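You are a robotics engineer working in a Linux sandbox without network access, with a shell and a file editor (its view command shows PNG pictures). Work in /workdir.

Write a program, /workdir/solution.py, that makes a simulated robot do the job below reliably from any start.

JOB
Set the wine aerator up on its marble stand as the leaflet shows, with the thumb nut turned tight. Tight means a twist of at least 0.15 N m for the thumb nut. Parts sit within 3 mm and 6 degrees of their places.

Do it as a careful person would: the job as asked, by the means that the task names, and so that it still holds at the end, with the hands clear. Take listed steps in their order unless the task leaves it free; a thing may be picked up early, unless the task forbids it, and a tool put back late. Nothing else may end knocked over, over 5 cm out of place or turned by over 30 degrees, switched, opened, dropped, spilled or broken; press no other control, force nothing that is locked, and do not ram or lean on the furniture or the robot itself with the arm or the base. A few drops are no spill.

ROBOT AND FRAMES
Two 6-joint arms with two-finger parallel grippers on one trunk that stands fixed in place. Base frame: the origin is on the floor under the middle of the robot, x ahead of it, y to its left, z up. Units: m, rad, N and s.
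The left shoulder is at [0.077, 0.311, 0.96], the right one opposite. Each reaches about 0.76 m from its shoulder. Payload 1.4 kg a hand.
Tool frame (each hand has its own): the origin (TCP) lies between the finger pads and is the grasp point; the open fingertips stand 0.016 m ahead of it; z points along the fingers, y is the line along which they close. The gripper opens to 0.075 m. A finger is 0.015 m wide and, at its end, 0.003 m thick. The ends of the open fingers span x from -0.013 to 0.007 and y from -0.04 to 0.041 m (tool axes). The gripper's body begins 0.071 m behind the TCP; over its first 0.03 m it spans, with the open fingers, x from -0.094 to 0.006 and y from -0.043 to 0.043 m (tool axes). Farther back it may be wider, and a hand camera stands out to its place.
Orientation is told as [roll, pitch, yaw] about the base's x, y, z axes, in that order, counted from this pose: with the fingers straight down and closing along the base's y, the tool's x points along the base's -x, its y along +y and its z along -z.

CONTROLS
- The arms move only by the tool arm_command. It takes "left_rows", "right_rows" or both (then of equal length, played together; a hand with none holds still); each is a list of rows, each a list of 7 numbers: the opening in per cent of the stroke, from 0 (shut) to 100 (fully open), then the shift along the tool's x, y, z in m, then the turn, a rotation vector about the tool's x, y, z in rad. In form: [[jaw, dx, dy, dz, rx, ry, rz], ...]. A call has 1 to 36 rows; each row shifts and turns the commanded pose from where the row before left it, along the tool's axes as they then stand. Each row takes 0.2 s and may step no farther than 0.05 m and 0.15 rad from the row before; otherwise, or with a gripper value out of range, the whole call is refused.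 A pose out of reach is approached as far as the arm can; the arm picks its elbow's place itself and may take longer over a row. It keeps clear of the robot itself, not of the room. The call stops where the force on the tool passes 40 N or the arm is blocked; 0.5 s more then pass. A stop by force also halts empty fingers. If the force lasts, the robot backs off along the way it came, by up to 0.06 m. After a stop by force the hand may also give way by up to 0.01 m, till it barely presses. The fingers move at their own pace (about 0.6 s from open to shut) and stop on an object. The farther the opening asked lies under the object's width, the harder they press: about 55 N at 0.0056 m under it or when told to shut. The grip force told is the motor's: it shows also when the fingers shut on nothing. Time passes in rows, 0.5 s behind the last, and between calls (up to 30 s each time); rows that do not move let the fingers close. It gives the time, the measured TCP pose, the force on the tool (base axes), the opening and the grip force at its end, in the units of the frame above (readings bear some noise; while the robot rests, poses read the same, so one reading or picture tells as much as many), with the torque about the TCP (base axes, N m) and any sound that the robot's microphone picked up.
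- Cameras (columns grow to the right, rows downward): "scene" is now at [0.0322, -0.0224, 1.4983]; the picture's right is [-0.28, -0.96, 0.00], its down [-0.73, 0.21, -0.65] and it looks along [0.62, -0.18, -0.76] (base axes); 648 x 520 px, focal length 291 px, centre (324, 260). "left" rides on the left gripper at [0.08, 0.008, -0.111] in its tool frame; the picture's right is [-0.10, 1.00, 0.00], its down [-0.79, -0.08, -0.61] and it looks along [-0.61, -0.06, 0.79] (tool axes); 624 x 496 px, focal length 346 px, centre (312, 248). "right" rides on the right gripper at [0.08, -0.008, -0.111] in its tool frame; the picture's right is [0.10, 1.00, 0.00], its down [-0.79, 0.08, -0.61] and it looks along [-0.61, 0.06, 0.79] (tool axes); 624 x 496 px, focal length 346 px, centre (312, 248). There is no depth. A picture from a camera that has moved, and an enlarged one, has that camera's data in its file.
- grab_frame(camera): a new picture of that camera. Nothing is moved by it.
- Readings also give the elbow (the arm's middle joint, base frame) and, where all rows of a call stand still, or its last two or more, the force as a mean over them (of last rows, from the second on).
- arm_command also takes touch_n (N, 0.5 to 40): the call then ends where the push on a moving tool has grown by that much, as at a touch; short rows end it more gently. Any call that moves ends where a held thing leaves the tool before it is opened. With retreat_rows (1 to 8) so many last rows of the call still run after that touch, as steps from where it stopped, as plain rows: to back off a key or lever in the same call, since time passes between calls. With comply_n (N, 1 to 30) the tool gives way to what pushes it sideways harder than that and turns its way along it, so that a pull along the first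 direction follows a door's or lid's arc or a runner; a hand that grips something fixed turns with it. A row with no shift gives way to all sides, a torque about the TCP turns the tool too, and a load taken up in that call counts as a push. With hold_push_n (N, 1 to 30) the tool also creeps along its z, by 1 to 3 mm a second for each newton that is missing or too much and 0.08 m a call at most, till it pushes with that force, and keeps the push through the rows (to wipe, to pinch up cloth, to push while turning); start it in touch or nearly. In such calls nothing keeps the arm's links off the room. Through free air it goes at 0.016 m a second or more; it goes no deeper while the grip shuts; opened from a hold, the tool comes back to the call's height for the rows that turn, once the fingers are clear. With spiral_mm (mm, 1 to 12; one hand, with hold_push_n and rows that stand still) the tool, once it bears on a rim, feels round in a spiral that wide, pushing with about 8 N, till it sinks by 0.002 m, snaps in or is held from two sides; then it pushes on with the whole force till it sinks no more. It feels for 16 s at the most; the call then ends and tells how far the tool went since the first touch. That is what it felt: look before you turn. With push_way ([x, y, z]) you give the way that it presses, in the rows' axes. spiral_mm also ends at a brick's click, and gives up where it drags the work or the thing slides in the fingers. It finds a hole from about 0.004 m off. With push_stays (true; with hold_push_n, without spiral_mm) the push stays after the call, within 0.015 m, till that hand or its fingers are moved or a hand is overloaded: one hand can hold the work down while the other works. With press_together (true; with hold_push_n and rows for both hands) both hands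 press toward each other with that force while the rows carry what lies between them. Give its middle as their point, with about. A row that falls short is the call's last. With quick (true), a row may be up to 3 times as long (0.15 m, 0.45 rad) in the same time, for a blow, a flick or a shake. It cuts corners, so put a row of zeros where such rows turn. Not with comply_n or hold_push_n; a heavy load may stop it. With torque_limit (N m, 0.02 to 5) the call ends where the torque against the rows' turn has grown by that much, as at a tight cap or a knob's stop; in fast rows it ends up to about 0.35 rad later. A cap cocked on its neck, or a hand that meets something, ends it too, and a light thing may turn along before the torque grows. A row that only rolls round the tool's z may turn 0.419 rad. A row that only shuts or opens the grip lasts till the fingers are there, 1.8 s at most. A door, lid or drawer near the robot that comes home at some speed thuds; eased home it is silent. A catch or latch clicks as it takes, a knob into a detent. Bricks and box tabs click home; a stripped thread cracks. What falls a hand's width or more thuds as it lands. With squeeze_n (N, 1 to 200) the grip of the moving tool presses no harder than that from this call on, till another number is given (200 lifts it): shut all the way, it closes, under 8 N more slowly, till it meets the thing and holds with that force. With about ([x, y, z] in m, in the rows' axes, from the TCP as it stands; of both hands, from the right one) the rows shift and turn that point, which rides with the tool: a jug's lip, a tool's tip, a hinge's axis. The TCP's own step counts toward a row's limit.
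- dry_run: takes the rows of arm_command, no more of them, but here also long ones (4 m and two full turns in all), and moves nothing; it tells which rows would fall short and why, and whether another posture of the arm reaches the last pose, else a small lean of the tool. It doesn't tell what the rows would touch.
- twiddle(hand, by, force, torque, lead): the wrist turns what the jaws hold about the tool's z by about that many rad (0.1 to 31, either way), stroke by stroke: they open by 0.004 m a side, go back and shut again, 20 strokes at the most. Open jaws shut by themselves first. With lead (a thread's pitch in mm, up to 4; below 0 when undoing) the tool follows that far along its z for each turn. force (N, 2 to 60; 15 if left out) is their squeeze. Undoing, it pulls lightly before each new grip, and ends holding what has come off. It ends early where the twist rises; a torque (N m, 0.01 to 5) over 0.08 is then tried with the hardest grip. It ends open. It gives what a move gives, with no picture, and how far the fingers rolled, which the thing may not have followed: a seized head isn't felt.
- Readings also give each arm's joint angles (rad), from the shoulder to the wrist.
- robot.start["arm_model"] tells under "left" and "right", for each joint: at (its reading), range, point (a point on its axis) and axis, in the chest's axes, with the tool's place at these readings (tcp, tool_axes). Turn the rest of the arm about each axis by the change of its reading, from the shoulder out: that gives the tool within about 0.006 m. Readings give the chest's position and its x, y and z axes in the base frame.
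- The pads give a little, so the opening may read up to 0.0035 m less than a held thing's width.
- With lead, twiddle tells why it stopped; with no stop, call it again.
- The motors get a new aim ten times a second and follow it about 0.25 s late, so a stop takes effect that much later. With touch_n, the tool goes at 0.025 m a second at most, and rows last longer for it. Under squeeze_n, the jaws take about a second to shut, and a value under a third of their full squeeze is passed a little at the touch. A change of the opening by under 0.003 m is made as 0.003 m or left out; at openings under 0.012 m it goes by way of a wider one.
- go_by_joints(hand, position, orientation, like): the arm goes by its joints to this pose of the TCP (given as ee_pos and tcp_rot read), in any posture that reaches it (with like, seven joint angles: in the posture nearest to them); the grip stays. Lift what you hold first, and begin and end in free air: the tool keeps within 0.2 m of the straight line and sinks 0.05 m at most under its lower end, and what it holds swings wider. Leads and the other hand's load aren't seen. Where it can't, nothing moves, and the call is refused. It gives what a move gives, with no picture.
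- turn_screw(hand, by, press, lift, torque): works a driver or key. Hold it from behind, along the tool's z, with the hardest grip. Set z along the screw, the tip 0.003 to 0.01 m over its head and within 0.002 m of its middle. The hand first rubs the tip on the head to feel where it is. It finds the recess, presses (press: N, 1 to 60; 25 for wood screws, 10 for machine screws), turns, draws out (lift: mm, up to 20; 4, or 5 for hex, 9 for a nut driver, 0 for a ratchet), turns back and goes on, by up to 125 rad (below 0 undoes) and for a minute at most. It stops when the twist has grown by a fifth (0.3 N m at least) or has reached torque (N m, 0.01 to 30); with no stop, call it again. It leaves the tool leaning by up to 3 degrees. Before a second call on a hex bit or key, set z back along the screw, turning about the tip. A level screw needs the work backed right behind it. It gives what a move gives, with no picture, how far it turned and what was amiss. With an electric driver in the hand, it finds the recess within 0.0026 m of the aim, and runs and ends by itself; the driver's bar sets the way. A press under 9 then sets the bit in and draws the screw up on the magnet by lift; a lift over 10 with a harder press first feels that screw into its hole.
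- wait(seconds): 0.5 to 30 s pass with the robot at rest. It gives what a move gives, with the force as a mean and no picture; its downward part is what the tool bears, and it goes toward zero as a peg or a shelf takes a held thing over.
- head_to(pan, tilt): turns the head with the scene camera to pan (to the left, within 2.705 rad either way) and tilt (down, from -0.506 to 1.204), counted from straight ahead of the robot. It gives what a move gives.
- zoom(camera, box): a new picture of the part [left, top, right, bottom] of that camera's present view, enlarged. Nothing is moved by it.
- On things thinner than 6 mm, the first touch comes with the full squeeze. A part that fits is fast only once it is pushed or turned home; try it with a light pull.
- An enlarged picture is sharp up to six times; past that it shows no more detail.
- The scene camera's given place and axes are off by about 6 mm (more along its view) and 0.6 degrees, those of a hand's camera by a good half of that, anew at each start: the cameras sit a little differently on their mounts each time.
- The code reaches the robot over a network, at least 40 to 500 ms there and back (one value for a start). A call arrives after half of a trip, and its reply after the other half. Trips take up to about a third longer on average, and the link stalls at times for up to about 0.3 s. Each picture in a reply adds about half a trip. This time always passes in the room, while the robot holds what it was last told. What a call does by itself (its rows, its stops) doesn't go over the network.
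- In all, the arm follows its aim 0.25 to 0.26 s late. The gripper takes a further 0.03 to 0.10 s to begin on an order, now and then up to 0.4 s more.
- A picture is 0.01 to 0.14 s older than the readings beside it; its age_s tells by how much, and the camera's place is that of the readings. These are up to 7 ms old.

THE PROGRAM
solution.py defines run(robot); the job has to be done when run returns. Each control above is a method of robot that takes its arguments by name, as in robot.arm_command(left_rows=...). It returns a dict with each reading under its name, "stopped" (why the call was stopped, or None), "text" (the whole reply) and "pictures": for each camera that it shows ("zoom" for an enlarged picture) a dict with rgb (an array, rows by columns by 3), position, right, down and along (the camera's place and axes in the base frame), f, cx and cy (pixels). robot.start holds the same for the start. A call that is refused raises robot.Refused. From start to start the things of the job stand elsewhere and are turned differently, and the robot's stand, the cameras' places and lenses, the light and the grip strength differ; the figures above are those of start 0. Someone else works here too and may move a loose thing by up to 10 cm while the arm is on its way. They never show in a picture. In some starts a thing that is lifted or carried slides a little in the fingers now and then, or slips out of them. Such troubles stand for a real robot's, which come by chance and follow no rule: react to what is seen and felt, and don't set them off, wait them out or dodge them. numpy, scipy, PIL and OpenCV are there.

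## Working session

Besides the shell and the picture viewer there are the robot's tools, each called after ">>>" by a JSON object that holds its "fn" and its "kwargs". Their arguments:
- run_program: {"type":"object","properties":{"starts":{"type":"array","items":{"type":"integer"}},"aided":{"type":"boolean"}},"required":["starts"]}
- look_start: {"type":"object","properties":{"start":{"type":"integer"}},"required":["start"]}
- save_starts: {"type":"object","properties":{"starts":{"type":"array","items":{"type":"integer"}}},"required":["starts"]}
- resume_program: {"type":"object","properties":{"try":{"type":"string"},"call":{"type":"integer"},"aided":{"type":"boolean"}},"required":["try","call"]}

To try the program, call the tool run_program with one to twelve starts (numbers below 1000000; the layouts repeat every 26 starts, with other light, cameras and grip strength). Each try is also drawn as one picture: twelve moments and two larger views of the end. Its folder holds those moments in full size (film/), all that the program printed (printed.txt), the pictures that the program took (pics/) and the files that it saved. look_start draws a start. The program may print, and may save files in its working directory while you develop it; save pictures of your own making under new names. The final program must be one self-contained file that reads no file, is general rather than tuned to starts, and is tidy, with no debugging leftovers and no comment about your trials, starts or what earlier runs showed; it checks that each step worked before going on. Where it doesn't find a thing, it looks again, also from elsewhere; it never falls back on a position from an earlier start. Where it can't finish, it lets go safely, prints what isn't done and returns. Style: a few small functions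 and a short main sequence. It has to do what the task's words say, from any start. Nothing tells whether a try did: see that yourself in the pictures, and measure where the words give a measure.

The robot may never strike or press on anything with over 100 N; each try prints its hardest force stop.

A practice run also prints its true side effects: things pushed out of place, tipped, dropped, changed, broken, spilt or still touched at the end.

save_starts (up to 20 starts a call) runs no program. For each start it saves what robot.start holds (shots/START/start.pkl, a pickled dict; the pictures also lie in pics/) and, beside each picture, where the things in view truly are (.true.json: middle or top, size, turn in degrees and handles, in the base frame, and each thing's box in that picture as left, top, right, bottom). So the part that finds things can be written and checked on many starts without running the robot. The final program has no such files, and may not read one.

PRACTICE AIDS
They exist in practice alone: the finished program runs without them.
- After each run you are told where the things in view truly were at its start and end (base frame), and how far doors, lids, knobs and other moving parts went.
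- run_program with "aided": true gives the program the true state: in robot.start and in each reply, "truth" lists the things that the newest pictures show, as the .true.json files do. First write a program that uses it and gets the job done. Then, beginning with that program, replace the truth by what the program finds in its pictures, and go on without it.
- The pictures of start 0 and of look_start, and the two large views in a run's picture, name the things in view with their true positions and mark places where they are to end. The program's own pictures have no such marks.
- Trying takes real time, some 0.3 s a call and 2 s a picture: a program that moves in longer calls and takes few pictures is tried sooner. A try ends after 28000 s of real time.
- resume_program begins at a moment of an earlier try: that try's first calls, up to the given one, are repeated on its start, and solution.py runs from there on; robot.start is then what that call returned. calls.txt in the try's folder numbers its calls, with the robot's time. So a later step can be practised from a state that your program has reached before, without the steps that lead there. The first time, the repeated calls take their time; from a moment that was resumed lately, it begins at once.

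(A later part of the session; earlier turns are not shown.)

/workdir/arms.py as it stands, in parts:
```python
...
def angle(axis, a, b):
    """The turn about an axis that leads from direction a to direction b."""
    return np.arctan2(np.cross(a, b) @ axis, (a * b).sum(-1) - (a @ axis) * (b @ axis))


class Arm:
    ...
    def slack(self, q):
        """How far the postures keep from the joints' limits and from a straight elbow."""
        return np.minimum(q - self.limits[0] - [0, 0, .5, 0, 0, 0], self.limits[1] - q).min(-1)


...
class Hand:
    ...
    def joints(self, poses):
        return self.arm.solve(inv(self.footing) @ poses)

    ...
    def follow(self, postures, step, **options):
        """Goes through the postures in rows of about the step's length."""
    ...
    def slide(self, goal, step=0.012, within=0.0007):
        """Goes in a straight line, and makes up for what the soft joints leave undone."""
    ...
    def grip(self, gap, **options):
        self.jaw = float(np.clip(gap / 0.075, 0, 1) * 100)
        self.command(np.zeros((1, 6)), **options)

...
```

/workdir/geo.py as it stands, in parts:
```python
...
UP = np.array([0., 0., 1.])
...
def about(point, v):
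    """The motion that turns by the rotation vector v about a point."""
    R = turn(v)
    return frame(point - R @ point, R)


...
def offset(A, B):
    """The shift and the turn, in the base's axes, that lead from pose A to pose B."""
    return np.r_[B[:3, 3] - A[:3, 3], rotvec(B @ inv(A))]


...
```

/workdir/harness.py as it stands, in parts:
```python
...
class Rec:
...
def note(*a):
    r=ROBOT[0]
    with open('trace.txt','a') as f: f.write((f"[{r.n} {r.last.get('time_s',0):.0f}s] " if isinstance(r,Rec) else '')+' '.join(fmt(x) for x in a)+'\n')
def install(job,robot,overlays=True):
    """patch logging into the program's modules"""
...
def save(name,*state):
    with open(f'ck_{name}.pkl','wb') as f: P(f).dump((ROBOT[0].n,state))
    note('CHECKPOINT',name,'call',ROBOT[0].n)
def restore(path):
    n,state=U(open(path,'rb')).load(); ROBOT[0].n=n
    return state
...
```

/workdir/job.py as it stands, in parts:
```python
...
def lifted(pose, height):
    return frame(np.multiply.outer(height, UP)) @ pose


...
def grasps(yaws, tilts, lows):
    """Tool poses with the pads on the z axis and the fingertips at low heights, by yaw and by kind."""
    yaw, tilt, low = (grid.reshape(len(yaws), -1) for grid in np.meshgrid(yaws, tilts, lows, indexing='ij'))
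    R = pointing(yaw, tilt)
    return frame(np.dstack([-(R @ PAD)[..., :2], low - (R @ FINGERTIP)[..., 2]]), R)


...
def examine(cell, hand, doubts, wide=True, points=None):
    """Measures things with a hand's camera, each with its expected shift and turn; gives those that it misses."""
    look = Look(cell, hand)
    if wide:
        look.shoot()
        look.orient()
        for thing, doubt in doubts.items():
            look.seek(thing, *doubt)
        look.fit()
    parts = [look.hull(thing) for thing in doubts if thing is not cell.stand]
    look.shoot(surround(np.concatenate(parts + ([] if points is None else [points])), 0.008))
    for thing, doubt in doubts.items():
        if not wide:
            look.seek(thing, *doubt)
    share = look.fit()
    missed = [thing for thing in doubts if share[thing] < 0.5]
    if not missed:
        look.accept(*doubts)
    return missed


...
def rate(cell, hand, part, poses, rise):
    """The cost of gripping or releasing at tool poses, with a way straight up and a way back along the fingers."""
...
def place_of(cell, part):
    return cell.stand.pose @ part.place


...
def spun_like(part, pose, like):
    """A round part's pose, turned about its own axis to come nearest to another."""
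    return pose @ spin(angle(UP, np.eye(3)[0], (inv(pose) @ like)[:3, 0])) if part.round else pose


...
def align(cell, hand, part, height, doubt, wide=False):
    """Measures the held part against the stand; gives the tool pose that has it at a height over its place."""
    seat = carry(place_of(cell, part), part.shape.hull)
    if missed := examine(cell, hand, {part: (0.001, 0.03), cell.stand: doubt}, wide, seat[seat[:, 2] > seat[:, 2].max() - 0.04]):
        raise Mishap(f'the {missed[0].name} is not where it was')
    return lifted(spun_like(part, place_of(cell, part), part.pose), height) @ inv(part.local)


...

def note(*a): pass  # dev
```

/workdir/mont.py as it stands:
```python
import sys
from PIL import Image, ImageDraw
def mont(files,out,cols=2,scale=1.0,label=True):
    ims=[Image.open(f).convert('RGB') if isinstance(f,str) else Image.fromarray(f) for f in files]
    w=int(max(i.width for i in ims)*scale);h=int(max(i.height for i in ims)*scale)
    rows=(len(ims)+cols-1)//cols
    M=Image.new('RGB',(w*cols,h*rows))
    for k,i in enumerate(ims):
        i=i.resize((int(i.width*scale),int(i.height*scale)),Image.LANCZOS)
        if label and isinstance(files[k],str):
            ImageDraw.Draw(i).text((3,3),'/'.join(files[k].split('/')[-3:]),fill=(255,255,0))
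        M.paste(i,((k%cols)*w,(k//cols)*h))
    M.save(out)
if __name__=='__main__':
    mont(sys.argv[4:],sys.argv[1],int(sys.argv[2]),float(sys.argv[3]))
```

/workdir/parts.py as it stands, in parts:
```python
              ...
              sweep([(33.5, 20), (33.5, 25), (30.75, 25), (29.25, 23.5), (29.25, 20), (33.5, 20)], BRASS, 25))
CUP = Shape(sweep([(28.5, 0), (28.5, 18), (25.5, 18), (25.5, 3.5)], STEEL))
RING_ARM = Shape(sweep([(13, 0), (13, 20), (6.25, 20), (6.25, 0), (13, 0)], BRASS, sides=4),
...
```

```bash
cd /workdir; cut -c1-190 runs/009_start0/trace.txt | grep -v " move "
```

```text
[7 5s]     fit scene 2 board0.98 holder0.30 stand0.90 sway [ 3.9 -3.8 -7.2]mm [0.8 0.3 0. ]deg
[11 5s] found ring arm 0.9322 p[514.7 216.1 770.2] yaw-90.3 tilt0.8
[11 5s] found aerator 0.9357 p[ 412.7 -201.6  770. ] yaw-89.9 tilt0.2
[11 5s] found drip cup 0.9287 p[409.2 126.2 770. ] yaw-90.1 tilt0.2
[11 5s] found sieve 0.9129 p[ 514.7 -186.7  770. ] yaw-90.2 tilt0.1
[11 5s] found thumb nut 0.8605 p[367.6  -4.6 770. ] yaw-90.1 tilt1.5
[11 5s] vs truth: stand [-4.  1.  1.] cup[0 0 0] arm[0 0 0] nut[-1  0  0] aerator[-1  0  1] sieve[-1  0  0]
[11 5s] CHECKPOINT survey call 11
[11 5s] plan drip cup right 1.073 (9,4) False
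[13 22s]     fit right 1 board0.85 holder0.35 stand0.90 cup0.92 arm0.95 nut0.95 aerator0.87 sieve0.95 sway [-6.6 -3.9 -2.6]mm [-0.7  0.9  1.1]deg
[13 22s]     fit right 1 board0.85 holder0.37 stand0.90 cup0.90 arm0.96 nut0.96 aerator0.87 sieve0.95 00.97 10.89 sway [-6.8 -2.9 -1.4]mm [-0.7  0.7  1.1]deg
[15 26s]     fit right 1 board0.97 stand0.83 cup0.86 arm0.87 sway [ 3.6 -1.9 -3.5]mm [-0.7 -0.1 -0. ]deg
[16 26s]     fit right 2 board0.96 stand0.83 cup0.58 arm0.74 sway [ 3.6 -1.9 -3.5]mm [-0.7 -0.1 -0. ]deg
[16 26s] plan drip cup right 1.067 (9,4) False
[19 31s]     fit right 1 board1.00 cup0.75 arm0.74 sway [-0.6  0.4 -0.7]mm [-0.   0.   0.1]deg
[23 38s] gripped 0.0545
[25 39s]     fit right 1 board0.57 cup0.74 arm0.76 sway [ 0.2 -0.7 -0.9]mm [-0.1  0.  -0.1]deg
[27 45s]     fit right 1 board0.91 stand0.74 cup0.94 arm0.93 sway [2.1 1.4 1.9]mm [ 0.4 -0.3  0. ]deg
[28 45s]     fit right 2 board0.93 stand0.55 cup0.79 arm0.91 sway [3.1 1.8 1.4]mm [ 0.4 -0.2  0.1]deg
[32 50s]     fit right 1 stand0.65 cup0.68 sway [-0.1  0.1  0.5]mm [0. 0. 0.]deg
[32 50s]   left [0.7 0.3 0.9]mm [-0.4  0.1 -0. ]deg
[36 54s]     fit right 1 stand0.61 cup0.75 sway [0.1 0.2 0.4]mm [ 0. -0. -0.]deg
[36 54s]   left [ 0.5 -1.  -0.6]mm [-0.5 -0.3 -0. ]deg
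[40 58s]     fit right 1 stand0.64 cup0.74 sway [ 0.1 -0.1  0.1]mm [ 0.  0. -0.]deg
[40 58s]   left [0.3 0.6 0.7]mm [ 0.1 -0.1  0. ]deg
[44 63s]     fit right 1 stand0.64 cup0.71 sway [-0.1 -0.4 -0.3]mm [-0.   0.1 -0. ]deg
[44 63s]   left [-0.3  0.4  0.9]mm [-0.   0.3  0. ]deg
[45 63s]     fit right 1 stand0.64 cup0.73 sway [-0.  0. -0.]mm [-0.  0. -0.]deg
[49 68s]     fit right 1 stand0.57 cup0.80 sway [0.6 0.  0.7]mm [ 0.  -0.1 -0. ]deg
[49 68s]   seated [-1.9 -1.2 -1.2]mm [-0.2  0.6  0. ]deg
[53 74s]     fit right 1 stand0.50 cup0.94 sway [-0.5  0.3 -0.6]mm [-0.   0.1  0.1]deg
[53 74s]   placed [-0.4 -0.6  0.1]mm [ 0. -0. -0.]deg
[53 74s] vs truth: stand [-3.  1.  1.] cup[ 1 -1  1] arm[0 0 0] nut[-1  0  0] aerator[-1 -1  1] sieve[-1 -1  0]
[53 74s] CHECKPOINT cup call 53
[53 74s] plan ring arm left 0.5021 (1,9) False
[56 85s]     fit left 1 board0.77 holder0.90 stand0.87 cup0.68 arm0.91 nut0.89 aerator0.73 sieve0.64 sway [  0.6   5.3 -10.3]mm [1.1 2.1 1. ]deg
[56 85s]     fit left 1 board0.77 holder0.90 stand0.86 cup0.68 arm0.91 nut0.90 aerator0.73 sieve0.66 00.90 10.93 sway [-4.2  9.8 -6.9]mm [1.  2.2 1.1]deg
[58 89s]     fit left 1 board0.87 stand0.81 arm0.83 sway [ 7.5 -3.9 -1. ]mm [-0.6  0.  -0.3]deg
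[59 89s]     fit left 2 board0.95 stand0.80 arm0.93 sway [ 7.6 -3.9 -1. ]mm [-0.6 -0.  -0.3]deg
[59 89s] plan ring arm left 0.5413 (1,9) False
[62 93s]     fit left 1 board1.00 stand0.84 arm0.93 sway [-0.2 -0.6  0.4]mm [ 0.1  0.  -0.1]deg
[66 100s] gripped 0.0252
[69 102s]     fit left 1 board0.91 stand0.53 arm0.94 sway [-1.1  0.1 -1.3]mm [0.1 0.3 0. ]deg
[71 110s]     fit left 1 stand0.87 arm0.91 sway [0.8 1.2 0.4]mm [ 0.1 -0.1  0.1]deg
[72 110s]     fit left 2 stand0.92 arm0.93 sway [1.  1.4 0.2]mm [ 0.3 -0.1  0.2]deg
[75 114s]     fit left 1 stand0.87 arm0.91 sway [ 0.1 -0.  -0.2]mm [ 0.1  0.  -0. ]deg
[75 114s]   left [ 0.4 -0.  -0.4]mm [-0.2  0.1 -0.2]deg
[76 114s]     fit left 1 stand0.85 arm0.90 sway [ 0. -0. -0.]mm [ 0.  0. -0.]deg
[80 120s]     fit left 1 stand0.85 arm0.91 sway [-0.5 -0.7 -0.5]mm [ 0.   0.1 -0.1]deg
[83 123s]     fit left 1 stand0.91 arm0.91 sway [-0.2 -0.5  0.5]mm [-0.1 -0.  -0. ]deg
[85 126s]     fit left 1 stand0.82 arm0.91 sway [-0.2 -0.7 -0.2]mm [-0.   0.  -0.1]deg
[85 126s]   seated [ 0.4 -0.2 -0.1]mm [ 0.1  0.3 -0.1]deg
[88 130s]     fit left 1 stand0.85 arm0.90 sway [ 0.4  1.1 -0.4]mm [0.1 0.  0.2]deg
[88 130s]   placed [-1.  -0.5  0.7]mm [ 2.1 -0.5 -0.1]deg
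[88 130s] vs truth: stand [-4.  1.  1.] cup[ 0 -1  1] arm[-1 -1  1] nut[0 0 0] aerator[ 0 -1  1] sieve[ 0 -1  0]
[88 130s] CHECKPOINT arm call 88
[88 130s] plan thumb nut left 0.7121 (3,7) False
[90 135s]     fit left 1 board0.97 holder0.72 stand0.81 cup0.72 nut0.90 aerator0.14 sieve0.82 sway [3.4 1.3 0.6]mm [-0.2 -0.1  0.4]deg
[91 135s]     fit left 2 board0.86 holder0.71 stand0.81 cup0.72 nut0.84 aerator0.15 sieve0.82 sway [3.3 1.3 0.6]mm [-0.2 -0.1  0.4]deg
[91 135s] plan thumb nut left 0.7533 (3,7) False
[94 140s]     fit left 1 board0.50 stand0.51 nut0.86 sway [-0.1  0.2 -0.6]mm [0.1 0.1 0. ]deg
[98 146s] gripped 0.0266
[100 148s]     fit left 1 board0.63 holder0.41 stand0.53 nut0.89 sieve0.07 sway [-0.8  0.2 -1.1]mm [ 0.   0.1 -0.1]deg
[102 154s]     fit left 1 board1.00 stand0.78 arm0.91 nut0.89 sway [-1.7 -1.   1.9]mm [-0.1 -0.1 -0.2]deg
[103 154s]     fit left 2 board1.00 stand0.87 arm0.81 nut0.91 sway [-1.4 -1.   1.5]mm [-0.2 -0.  -0.2]deg
[106 159s]     fit left 1 stand0.80 arm0.49 nut0.91 sway [-0.6 -1.6 -1. ]mm [ 0.1  0.1 -0. ]deg
[106 159s]   left [1.4 0.9 0.8]mm [-0.2  0.   0. ]deg
[110 163s]     fit left 1 stand0.73 arm0.42 nut0.92 sway [ 0.1 -0.1  0.2]mm [ 0.  -0.1 -0. ]deg
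[110 163s]   left [ 0.6 -1.4  1.7]mm [-0.3 -0.1  0. ]deg
[114 167s]     fit left 1 stand0.78 arm0.46 nut0.91 sway [-0.   0.3 -0.3]mm [0. 0. 0.]deg
[114 167s]   left [ 1.1 -1.   1. ]mm [-0.1 -0.2 -0. ]deg
[118 171s]     fit left 1 stand0.86 arm0.46 nut0.92 sway [ 0.2 -0.1  0.2]mm [-0.  -0.1 -0. ]deg
[118 171s]   left [ 0.4 -0.4  0.8]mm [ 0.1 -0.2  0. ]deg
[118 171s] CHECKPOINT nutover call 118
```

View /workdir/runs/009_start0/film.png

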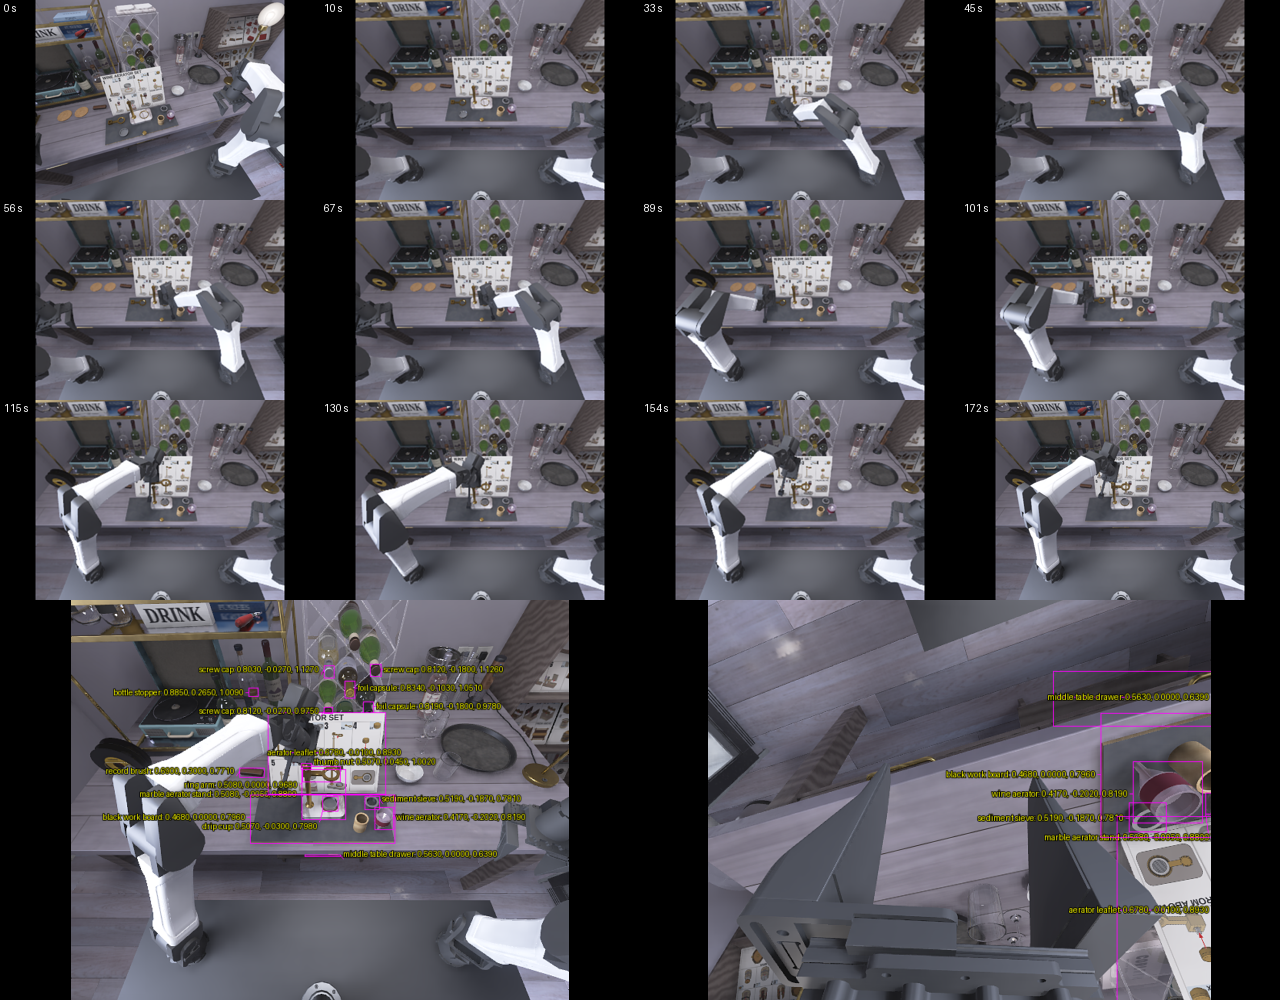

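```bash
cd /workdir; O=runs/009_start0/ov; python3 mont.py tmp/m.png 4 0.64 $O/0016.jpg $O/0019.jpg $O/0028.jpg $O/0049.jpg $O/0053.jpg $O/0062.jpg $O/0075.jpg $O/0085.jpg $O/0088.jpg $O/0094.jpg $O/0103.jpg $O/0118.jpg; grep " move " runs/009_start0/trace.txt | sed -n '13,30p;48,62p' | cut -c1-170 | sed 's/  */ /g'
```

```text
[29 48s] move right 2 d [19.4 0. 13.6]mm [-0.1 -0.2 0.1]deg F [-2.2 -1.7 2.3] T [-0.09 0.04 0.04] gap 0.0545 
[30 49s] move right 1 d [ 2.2 -0.4 -0. ]mm [-0.1 -0.2 -0. ]deg F [3. 1. 0.9] T [-0.09 0.07 0. ] gap 0.0545 
[31 50s] move right 1 d [-1. 0.2 -0.8]mm [ 0. -0.2 0.1]deg F [ 0.7 -0.3 -0.6] T [-0.01 -0.02 -0.04] gap 0.0545 
[33 52s] move right 1 d [-1.3 0.3 0.1]mm [ 0.2 0.2 -0.2]deg F [-2.4 -2.4 -0.6] T [-0.02 -0.03 0.01] gap 0.0545 
[34 53s] move right 1 d [ 0.5 -0.4 -0.1]mm [ 0.1 0.3 -0.3]deg F [-4.1 -3.8 -0.9] T [ 0.03 -0.07 -0.01] gap 0.0545 
[35 54s] move right 1 d [ 0.7 -1.2 0.5]mm [ 0.2 0.2 -0.2]deg F [-0.7 -0.6 0.7] T [0.02 0.05 0.01] gap 0.0545 
[37 56s] move right 1 d [ 0.4 -0.9 0.5]mm [ 0.4 -0.2 -0.4]deg F [-3.5 -2.9 2.2] T [ 0.03 -0.01 -0.03] gap 0.0545 
[38 57s] move right 1 d [ 0.9 -0.3 -0.2]mm [ 0. -0.1 -0.1]deg F [-2.2 -2.2 2.1] T [0.06 0.06 0.02] gap 0.0545 
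[39 58s] move right 1 d [ 0.7 -0.6 -0.1]mm [-0.2 -0.1 -0. ]deg F [0.4 0.6 1.6] T [ 0.03 0.03 -0.02] gap 0.0545 
[41 60s] move right 1 d [-0.7 0.5 -0.2]mm [-0.1 -0.2 0.1]deg F [ 4.7 3.4 -1.8] T [0.01 0.14 0. ] gap 0.0545 
[42 62s] move right 1 d [-2.4 0.3 -0.4]mm [ 0.2 -0.1 0.1]deg F [-1.6 -1.7 -2. ] T [ 0.03 -0.01 -0.02] gap 0.0545 
[43 63s] move right 1 d [ 0.4 0.7 -0.7]mm [0.2 0.2 0.1]deg F [-1. -1. -2.3] T [ 0.04 -0.02 0.06] gap 0.0545 
[46 66s] move right 3 d [6.2 0.3 5.2]mm [-0. 0.3 0. ]deg F [-1.6 -1.7 1.9] T [-0.07 0.09 -0.01] gap 0.0545 
[47 67s] move right 2 d [3.9 0.2 2.1]mm [-0.1 0.2 0.1]deg F [-3.4 -2.2 2.2] T [-0.03 0.03 0. ] gap 0.0545 
[48 68s] move right 1 d [ 3.3 0.2 -0. ]mm [-0. 0.5 -0.1]deg F [-2.8 -3.6 1.5] T [ 0.04 -0.06 0.04] gap 0.0545 
[50 71s] move right 1 d [0. 0. 0.]mm [0. 0. 0.]deg F [-0.9 -0.3 1.9] T [-0.04 0. 0. ] gap 0.0749 
[51 73s] move right 5 d [ -1.1 -0.2 -54.9]mm [-0. 0. 0.]deg F [ 5.2 3.2 -1.8] T [ 0.03 -0.01 0.07] gap 0.0749 
[52 74s] move right 1 d [-4.3 -1.2 -1.1]mm [ 0.4 -1. 0.2]deg F [ 1.4 1.7 -1.3] T [-0.02 0.03 0.03] gap 0.0749 
[81 122s] move left 4 d [9.2 2.2 8.4]mm [-0.3 0.1 0.1]deg F [ 1.7 -1.2 0.3] T [ 0. 0.03 -0.02] gap 0.0252 
[82 123s] move left 1 d [ 0.8 -0.4 1.5]mm [ 0.2 -0.3 -0.1]deg F [ 2.3 -1.1 0.9] T [ 0.1 0.09 -0.03] gap 0.0252 
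[84 126s] move left 4 d [9.6 0.3 9.5]mm [ 0.3 -0.2 -0. ]deg F [ 2.5 -4.1 5.2] T [0.07 0.23 0.03] gap 0.0252 
[86 128s] move left 1 d [0. 0. 0.]mm [0. 0. 0.]deg F [ 3. -3. 1.8] T [0.08 0.04 0.02] gap 0.048 
[87 130s] move left 5 d [ -1.5 -1.9 -55. ]mm [ 0.1 0.1 -0.1]deg F [ 3.6 -2.4 0.3] T [-0.02 -0.03 -0.09] gap 0.048 
[89 135s] move left 14 d [201.8 -59.9 51. ]mm [34.1 7.9 28.3]deg F [0. 0.8 2.6] T [0.07 0.04 0.04] gap 0.0511 
[92 138s] move left 2 d [ 5.1 -1.3 16.5]mm [ 1.3 -1.5 0.8]deg F [-0.3 -0.1 1.3] T [0.05 0.08 0.07] gap 0.0511 
[93 140s] move left 3 d [ 1.8 0.6 27.2]mm [ 0. -0.6 -0.1]deg F [-2.5 2.6 2.4] T [0.06 0. 0.05] gap 0.0511 
[95 142s] move left 3 d [-0.4 2. 12.9]mm [-0.1 -0.2 -0.1]deg F [-3.1 3. 1.7] T [0.03 0.02 0. ] gap 0.0511 
[96 143s] move left 1 d [ 0.2 0.7 -1. ]mm [-0.1 0.2 -0.1]deg F [-0.2 -1.2 -1.3] T [ 0.01 -0.01 0.07] gap 0.0511 
[97 144s] move left 1 d [ 0.9 -0.3 -0.5]mm [-0. 0.3 0. ]deg F [-0.3 -0.4 -1. ] T [-0.02 -0.01 -0.04] gap 0.0511 
[98 146s] move left 1 d [0. 0. 0.]mm [0. 0. 0.]deg F [ 0.8 -1.7 1.3] T [0.04 0.09 0.02] gap 0.0266 
[99 148s] move left 4 d [-27.5 0.7 -29.2]mm [-0. -0. 0.]deg F [ 0.6 -1.4 -4. ] T [-0.07 -0.04 -0.05] gap 0.0266 
[101 154s] move left 20 d [-262.1 92.1 -73.8]mm [-19.9 -3.4 -24.4]deg F [-8. 6.1 -6.7] T [-0.08 -0.04 -0.09] gap 0.0266 
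[104 158s] move left 3 d [18.5 3.1 17.2]mm [-0.3 0.1 0.3]deg F [ 6.6 -4.8 2.2] T [-0.03 0.08 0. ] gap 0.0266 
```

View /workdir/tmp/m.png

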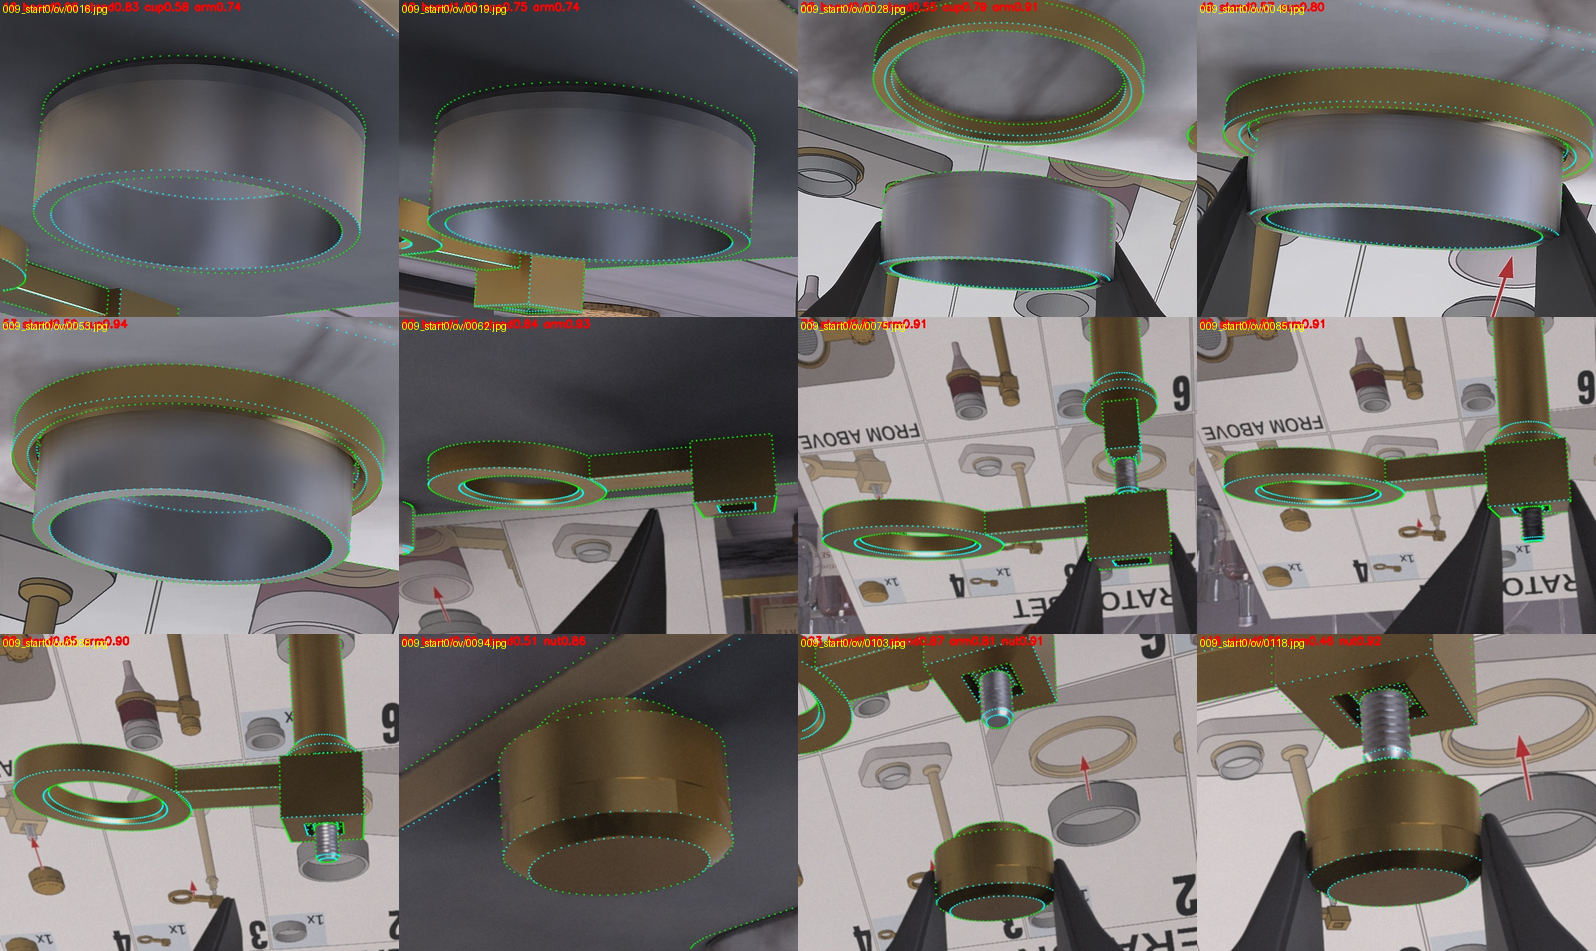

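```bash
cd /workdir; sed -i 's/CUP = Shape(sweep(\[(28.5, 0), /CUP = Shape(sweep([(27, 0), (28.5, 2), /' parts.py; grep CUP parts.py; tail -3 runs/009_start0/calls.txt | cut -c1-200
cat > solution.py <<'E'
import sys; sys.path.insert(0,'/workdir')
import job, harness, traceback
from job import *
from harness import Rec, install, save, restore, truth_error, note
def where(cell,hand,tag):
    examine(cell,hand,{cell.nut:(0.001,0.02),cell.stand:(0.0005,0.004)},False)
    nut=cell.nut;o=offset(spun_like(nut,place_of(cell,nut),nut.pose),nut.pose)
    t=harness.ROBOT[0].truth.get('thumb nut',{})
    note('NUT',tag,o,t.get('centre'),t.get('yaw'),t.get('tilt'),[v for k,v in t.items() if k not in('name','centre','yaw','tilt','size','box','foot_top_z')])
def stroke(cell,hand,by,sink,**k):
    c=place_of(cell,cell.nut)[:3,3]
    T=np.array([lifted(about(c,UP*by*t)@hand.pose,-sink*t) for t in np.linspace(0,1,13)[1:]])
    why=hand.follow(hand.joints(T),0.03,**k); note('TEXT',harness.ROBOT[0].last['text'][:0],why,hand.q)
def run(robot):
    robot=Rec(robot); install(job,robot)
    try:
        cell,hand=restore('/workdir/runs/009_start0/ck_nutover.pkl'); nut=cell.nut
        hand.slide(align(cell,hand,nut,0.011,(0.0005,0.004)),0.003,0.0005); where(cell,hand,'at 11')
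        for k in range(3):
            hand.follow(hand.joints(lifted(hand.pose,-0.0015))[None],0.002); where(cell,hand,'pressed'); note(robot.last['text'])
        save('pressed',cell,hand)
        for k in range(3):
            stroke(cell,hand,-0.3,0.0001,torque_limit=0.2); where(cell,hand,'turned'); note(robot.last['text'])
    except Exception: note(traceback.format_exc()); print(traceback.format_exc()[-300:])
E
```

```text
CUP = Shape(sweep([(27, 0), (28.5, 2), (28.5, 18), (25.5, 18), (25.5, 3.5)], STEEL))
116 170.0 s arm_command
117 171.1 s arm_command
118 171.4 s zoom
```

>>> {"fn": "resume_program", "kwargs": {"try": "runs/009_start0", "call": 118, "aided": true}}

```text
start 0: the program ran to its end; ended at 190 s after 17 calls; force stops 0; side effects: arm nut is still touched; picture: runs/010_start0/film.png
truly, at the start (base frame, m): marble aerator stand middle [0.508, -0.005, 0.88], turned -90.0 degrees; drip cup middle [0.413, 0.125, 0.778], turned -90.0 degrees; ring arm middle [0.518, 0.17, 0.779], turned -90.0 degrees; wine aerator middle [0.417, -0.202, 0.819], turned 158.0 degrees; sediment sieve middle [0.519, -0.187, 0.781], turned 6.0 degrees; thumb nut middle [0.372, -0.006, 0.778], turned 147.0 degrees
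truly, at the end (base frame, m): marble aerator stand middle [0.508, -0.005, 0.88], turned -90.0 degrees; drip cup middle [0.507, -0.03, 0.798], turned -120.0 degrees; ring arm middle [0.508, 0.0, 0.968], turned -90.0 degrees; wine aerator middle [0.417, -0.202, 0.819], turned 158.0 degrees; sediment sieve middle [0.519, -0.187, 0.781], turned 6.0 degrees; thumb nut middle [0.508, 0.045, 0.995], turned 127.0 degrees; aerator leaflet middle [0.678, -0.01, 0.893], turned -90.0 degrees; black work board middle [0.468, 0.0, 0.796], turned -90.0 degrees; screw cap middle [0.812, -0.027, 0.975], turned 90.0 degrees; screw cap middle [0.803, -0.027, 1.127], turned 90.0 degrees; foil capsule middle [0.834, -0.103, 1.051], turned 90.0 degrees; middle table drawer middle [0.563, 0.0, 0.639], slid to 0.0 (shut 0.0, open 0.33); foil capsule middle [0.819, -0.18, 0.978], turned 90.0 degrees; record brush middle [0.69, 0.3, 0.771], turned -98.0 degrees; screw cap middle [0.812, -0.18, 1.126], turned 90.0 degrees; bottle stopper middle [0.885, 0.265, 1.009], turned -102.0 degrees
truly, parts that move: middle table drawer slides from 0 (shut) to 330 (open) mm: 0 at the start, 0 to 0 on the way, 0 at the end; left table drawer slides from 0 (shut) to 330 (open) mm: 0 at the start, 0 to 0 on the way, 0 at the end
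```

```bash
cd /workdir; cut -c1-200 runs/010_start0/trace.txt | grep -v "^left_\|^right_\|^chest\|^head\| fit " | sed 's/  */ /g'; O=runs/010_start0/ov; python3 mont.py tmp/m.png 4 0.5 $O/*.jpg
```

```text
[120 174s] move left 2 d [ 1.8 -0.3 2.7]mm [-0.2 -0.1 0.1]deg F [-0.2 0.7 2.3] T [ 0.01 0.06 -0.02] gap 0.0266 
[121 175s] move left 1 d [1.5 0.8 1.9]mm [-0.2 -0.1 -0. ]deg F [-5.7 3. -2.2] T [0.04 0.04 0.01] gap 0.0266 
[122 176s] move left 1 d [-0.7 -0.3 -1.1]mm [-0.1 -0.4 -0. ]deg F [ 2.3 -2.3 -0.1] T [-0.03 0.07 0.02] gap 0.0266 
[123 176s] NUT at 11 [-0.3 0.4 8.5]mm [0. 0.3 0. ]deg [0.508, 0.045, 0.996] 177 1 []
[124 178s] move left 1 d [1. 0. 1.1]mm [-0. -0. 0.]deg F [ 7.3 -4.8 4. ] T [ 0.03 0.14 -0.05] gap 0.0266 
[125 178s] NUT pressed [-0.2 0.1 7.5]mm [-0.1 -0.3 0. ]deg [0.508, 0.045, 0.995] 177 0 []
[125 178s] 5.16 times; it has an f, cx and cy of its own
[126 180s] move left 1 d [1. 0. 1.1]mm [-0. -0. 0.]deg F [ 6.1 -5.1 4.3] T [0.06 0.18 0.02] gap 0.0266 
[127 180s] NUT pressed [-0.1 0.1 7.4]mm [-0.1 -0.4 0. ]deg [0.508, 0.045, 0.995] 177 0 []
[127 180s] 5.14 times; it has an f, cx and cy of its own
[128 182s] move left 1 d [1. 0. 1.1]mm [-0. -0. 0.]deg F [ 4.9 -3.6 5.4] T [ 0.08 0.19 -0.03] gap 0.0266 
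[129 182s] NUT pressed [ 0.3 -0. 7.2]mm [-0.1 -0.4 0. ]deg [0.508, 0.045, 0.995] 177 0 []
[129 182s] 5.14 times; it has an f, cx and cy of its own
[129 182s] CHECKPOINT pressed call 129
[130 185s] move left 3 d [-0.5 2.3 0.2]mm [11.1 -0.4 13.1]deg F [-7.4 2.6 -3.1] T [-0.05 -0.08 0.13] gap 0.0266 
[130 185s] TEXT None [ 521.2 414. 1314.6]mm [40.5 88.6 -1.2]deg
[131 185s] NUT turned [ 0.4 -0.3 7.1]mm [-0.2 -0.4 0. ]deg [0.508, 0.045, 0.995] 161 0 []
[131 185s] 5.14 times; it has an f, cx and cy of its own
[132 187s] move left 3 d [0.1 2.2 0.6]mm [11.2 -0.4 13.1]deg F [-4.3 -1.7 -2.4] T [ 0.14 -0.14 0.1 ] gap 0.0266 
[132 187s] TEXT None [ 467.8 447.9 1257. ]mm [ 44.1 75.6 -17. ]deg
[133 187s] NUT turned [ 0.3 -0.1 7.2]mm [-0.2 -0.2 0. ]deg [0.508, 0.045, 0.995] 144 0 []
[133 187s] 5.15 times; it has an f, cx and cy of its own
[134 190s] move left 3 d [0.7 2.2 1.2]mm [11.2 -0.3 13. ]deg F [-10.4 1.4 -6.2] T [ 0.01 -0.17 0.08] gap 0.0266 
[134 190s] TEXT None [ 420.7 539.2 1104.2]mm [ 53.6 63.7 -34.4]deg
[135 190s] NUT turned [-0.2 -0.3 7.1]mm [-0.2 -0.1 0. ]deg [0.508, 0.045, 0.995] 127 0 []
[135 190s] 5.15 times; it has an f, cx and cy of its own
```

View /workdir/tmp/m.png

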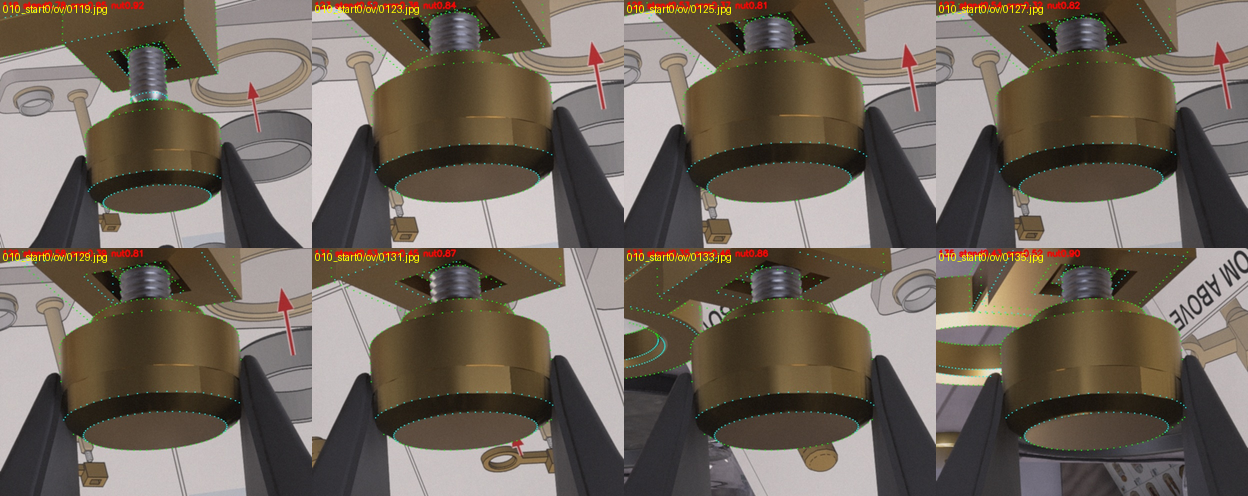

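```bash
cd /workdir
python3 - <<'E'
s=open('job.py').read()
s=s.replace('''def note(*a): pass  # dev''','''def stroke_of(cell, hand):
    """The grasps on the seated nut along the longest clockwise stroke that a hand can make."""
    nut, post = cell.nut, place_of(cell, cell.nut)
    facing = angle(UP, post[:3, 0], post[:3, 3] - hand.arm.points[0])
    kinds = grasps(facing + np.radians(np.arange(70, -71, -5)), np.radians([33, 40, 47, 54]), [0.005])
    fine = np.isfinite(rate(cell, hand, nut, post @ kinds, 0.01)) & (hand.arm.slack(hand.joints(post @ kinds)) > 0.2)
    runs = [run for k in range(kinds.shape[1]) for run in np.split(kinds[:, k], 1 + np.flatnonzero(np.diff(fine[:, k])))[int(~fine[0, k])::2]]
    return max(runs, key=len, default=[])


def note(*a): pass  # dev''')
open('job.py','w').write(s)
E
cat > solution.py <<'E'
import sys; sys.path.insert(0,'/workdir')
import job, harness, traceback
from job import *
from harness import Rec, install, save, restore, truth_error, note
def where(cell,hand,tag):
    nut=cell.nut
    m=examine(cell,hand,{nut:(0.001,0.02),cell.stand:(0.0005,0.004)},False)
    o=offset(spun_like(nut,place_of(cell,nut),nut.pose),nut.pose)
    T=harness.ROBOT[0].truth;t=T.get('thumb nut',{});s=T['marble aerator stand']
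    note('NUT',tag,o,t.get('centre'),t.get('yaw'),t.get('tilt'),'stand',s['centre'],s['yaw'],s['tilt'],m)
    return o[2]
def run(robot):
    robot=Rec(robot); install(job,robot)
    try:
        cell,hand=restore('/workdir/runs/009_start0/ck_nutover.pkl'); nut=cell.nut
        hand.slide(align(cell,hand,nut,0.011,(0.0005,0.004)),0.003,0.001)
        hand.slide(align(cell,hand,nut,0.0065,(0.0005,0.004)),0.003,0.0015); h=where(cell,hand,'on')
        G=stroke_of(cell,hand); note('stroke',len(G),G[0],G[-1])
        def near(): return np.argmin([norm(offset(hand.pose,place_of(cell,nut)@g)[3:]) for g in G])
        k0=near(); note('k0',k0)
        c=place_of(cell,nut)[:3,3]
        hand.follow(hand.joints(np.array([about(c,-UP*t)@hand.pose for t in np.linspace(0,0.8,10)])),0.03)
        for k in range(34):
            nut.put(nut.pose,cell.stand); hand.load=None
            hand.grip(0.04); h=where(cell,hand,f'open {k}')
            if h<0.0012 and k: save(f'nut{k}',cell,hand,G)
            P=lifted(place_of(cell,nut),h)@G
            hand.follow(hand.joints(P[:near()+1][::-1]),0.04); hand.slide(P[0],0.005,0.001)
            hand.grip(0,squeeze_n=30)
            P=lifted(P,-np.linspace(0,0.0008,len(P)))
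            why=hand.follow(hand.joints(P),0.03,torque_limit=0.2)
            if why or h<0.0003: break
        h=where(cell,hand,f'end')
    except Exception: note(traceback.format_exc()); print(traceback.format_exc()[-300:])
E
```

```text
(no output)
```

>>> {"fn": "resume_program", "kwargs": {"try": "runs/009_start0", "call": 118, "aided": true}}

```text
start 0: the program ran to its end; ended at 186 s after 12 calls; force stops 0; side effects: none; picture: runs/011_start0/film.png
truly, at the start (base frame, m): marble aerator stand middle [0.508, -0.005, 0.88], turned -90.0 degrees; drip cup middle [0.413, 0.125, 0.778], turned -90.0 degrees; ring arm middle [0.518, 0.17, 0.779], turned -90.0 degrees; wine aerator middle [0.417, -0.202, 0.819], turned 158.0 degrees; sediment sieve middle [0.519, -0.187, 0.781], turned 6.0 degrees; thumb nut middle [0.372, -0.006, 0.778], turned 147.0 degrees
truly, at the end (base frame, m): marble aerator stand middle [0.508, -0.005, 0.88], turned -90.0 degrees; drip cup middle [0.507, -0.03, 0.798], turned -120.0 degrees; ring arm middle [0.508, 0.0, 0.968], turned -90.0 degrees; wine aerator middle [0.417, -0.202, 0.819], turned 158.0 degrees; sediment sieve middle [0.519, -0.187, 0.781], turned 6.0 degrees; thumb nut middle [0.508, 0.045, 0.995], turned 132.0 degrees; aerator leaflet middle [0.678, -0.01, 0.893], turned -90.0 degrees; black work board middle [0.468, 0.0, 0.796], turned -90.0 degrees; screw cap middle [0.812, -0.027, 0.975], turned 90.0 degrees; screw cap middle [0.803, -0.027, 1.127], turned 90.0 degrees; foil capsule middle [0.834, -0.103, 1.051], turned 90.0 degrees; middle table drawer middle [0.563, 0.0, 0.639], slid to 0.0 (shut 0.0, open 0.33); foil capsule middle [0.819, -0.18, 0.978], turned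 90.0 degrees; record brush middle [0.69, 0.3, 0.771], turned -98.0 degrees; screw cap middle [0.812, -0.18, 1.126], turned 90.0 degrees; bottle stopper middle [0.885, 0.265, 1.009], turned -102.0 degrees
truly, parts that move: middle table drawer slides from 0 (shut) to 330 (open) mm: 0 at the start, 0 to 0 on the way, 0 at the end
   r=getattr(s.r,n)(**k); s.n+=1; s._add(n,k,r)
           ~~~~~~~~~~~~^^
Refused: row 1 steps farther than a row can; nothing moved
```

```bash
cd /workdir; cut -c1-200 runs/011_start0/trace.txt | grep -v " fit " | sed 's/  */ /g' | head -14
```

```text
[120 174s] move left 2 d [ 1.8 -0.4 2.7]mm [-0.2 -0.1 0.2]deg F [-2.6 1.4 -0.5] T [ 0.01 0.05 -0.01] gap 0.0266 
[121 175s] move left 1 d [2. 0.9 1.7]mm [-0.2 -0.1 -0. ]deg F [ 9.2 -6.3 0.8] T [ 0.01 -0.02 0.01] gap 0.0269 
[122 176s] move left 2 d [-2.1 0.6 -2.5]mm [-0.2 0. -0.1]deg F [-0.2 0. -4. ] T [-0.1 -0.02 -0.02] gap 0.0266 
[124 179s] move left 2 d [2.8 0.2 3.2]mm [-0. 1.3 0. ]deg F [-6.3 4.3 -4.5] T [-0.04 -0.03 -0.03] gap 0.0266 
[125 180s] move left 2 d [ 2.3 -0.8 1.7]mm [ 0.4 0.3 -0.2]deg F [ 4.7 -3.6 6.2] T [ 0.05 0.09 -0.01] gap 0.0266 
[126 180s] NUT on [0.2 0.1 7.2]mm [-0.2 -0.3 0. ]deg [0.508, 0.045, 0.995] 178 0 stand [0.508, -0.005, 0.88] -90 0 []
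[126 180s] stroke 25 p[ 3. -5.2 19.4] yaw-59.8 tilt126.0 p[-6. -0. 19.4] yaw-179.8 tilt126.0
[126 180s] k0 9
[127 183s] move left 7 d [-0.3 5.8 1.4]mm [29. -0.9 35.5]deg F [-6.6 1.6 -4.8] T [ 0.02 -0.17 0.11] gap 0.0266 
[128 184s] move left 1 d [0. 0. 0.]mm [0. 0. 0.]deg F [-3.5 1.1 -2.5] T [-0.02 -0.07 -0.01] gap 0.0396 
[129 184s] NUT open 0 [ 0. -0.5 6.3]mm [-0.3 0.4 -0. ]deg [0.508, 0.045, 0.995] 132 0 stand [0.508, -0.005, 0.88] -90 0 [<arms.Thing object at 0x7ff12f2e9bd0>]
[129 184s] Traceback (most recent call last):
 File "solution.py", line 28, in run
 hand.follow(hand.joints(P[:near()+1][::-1]),0.04); hand.slide(P[0],0.005,0.001)
```

```bash
cd /workdir; python3 - <<'E'
s=open('job.py').read()
s=s.replace('''    missed = [thing for thing in doubts if share[thing] < 0.5]
''','''    share[cell.stand] = max(share[thing] for thing in cell.seen if cell.stand in (thing, thing.parent) and thing is not cell.nut)
    missed = [thing for thing in doubts if share[thing] < 0.5]
''')
open('job.py','w').write(s)
s=open('solution.py').read()
s=s.replace("0.04); hand.slide","0.033); hand.slide").replace("nut=cell.nut\n        hand.slide","nut=cell.nut; cell.ring_arm.local=cell.ring_arm.place\n        hand.slide")
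open('solution.py','w').write(s)
E
```

```text
(no output)
```

>>> {"fn": "resume_program", "kwargs": {"try": "runs/009_start0", "call": 118, "aided": true}}

```text
start 0: the program ran to its end; ended at 466 s after 134 calls; force stops 0; side effects: arm nut is still touched; picture: runs/012_start0/film.png
truly, at the start (base frame, m): marble aerator stand middle [0.508, -0.005, 0.88], turned -90.0 degrees; drip cup middle [0.413, 0.125, 0.778], turned -90.0 degrees; ring arm middle [0.518, 0.17, 0.779], turned -90.0 degrees; wine aerator middle [0.417, -0.202, 0.819], turned 158.0 degrees; sediment sieve middle [0.519, -0.187, 0.781], turned 6.0 degrees; thumb nut middle [0.372, -0.006, 0.778], turned 147.0 degrees
truly, at the end (base frame, m): marble aerator stand middle [0.515, -0.002, 0.88], turned -86.0 degrees; drip cup middle [0.517, -0.027, 0.798], turned -116.0 degrees; ring arm middle [0.515, 0.004, 0.969], turned -86.0 degrees; wine aerator middle [0.417, -0.203, 0.819], turned 158.0 degrees; sediment sieve middle [0.519, -0.188, 0.781], turned 6.0 degrees; thumb nut middle [0.512, 0.048, 0.988], turned 175.0 degrees; aerator leaflet middle [0.678, -0.01, 0.893], turned -90.0 degrees; black work board middle [0.469, -0.001, 0.796], turned -90.0 degrees; screw cap middle [0.812, -0.027, 0.975], turned 90.0 degrees; screw cap middle [0.803, -0.027, 1.127], turned 90.0 degrees; foil capsule middle [0.834, -0.103, 1.051], turned 90.0 degrees; middle table drawer middle [0.563, 0.0, 0.639], slid to 0.0 (shut 0.0, open 0.33); record brush middle [0.69, 0.3, 0.771], turned -98.0 degrees; foil capsule middle [0.819, -0.18, 0.978], turned 90.0 degrees; screw cap middle [0.812, -0.18, 1.126], turned 90.0 degrees; bottle stopper middle [0.885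, 0.265, 1.009], turned -102.0 degrees
truly, parts that move: middle table drawer slides from 0 (shut) to 330 (open) mm: 0 at the start, 0 to 0 on the way, 0 at the end
  STOPPED call 251 stopped in row 18 (left hand): the torque grew by the amount asked; the commanded pose is now the measured one
```

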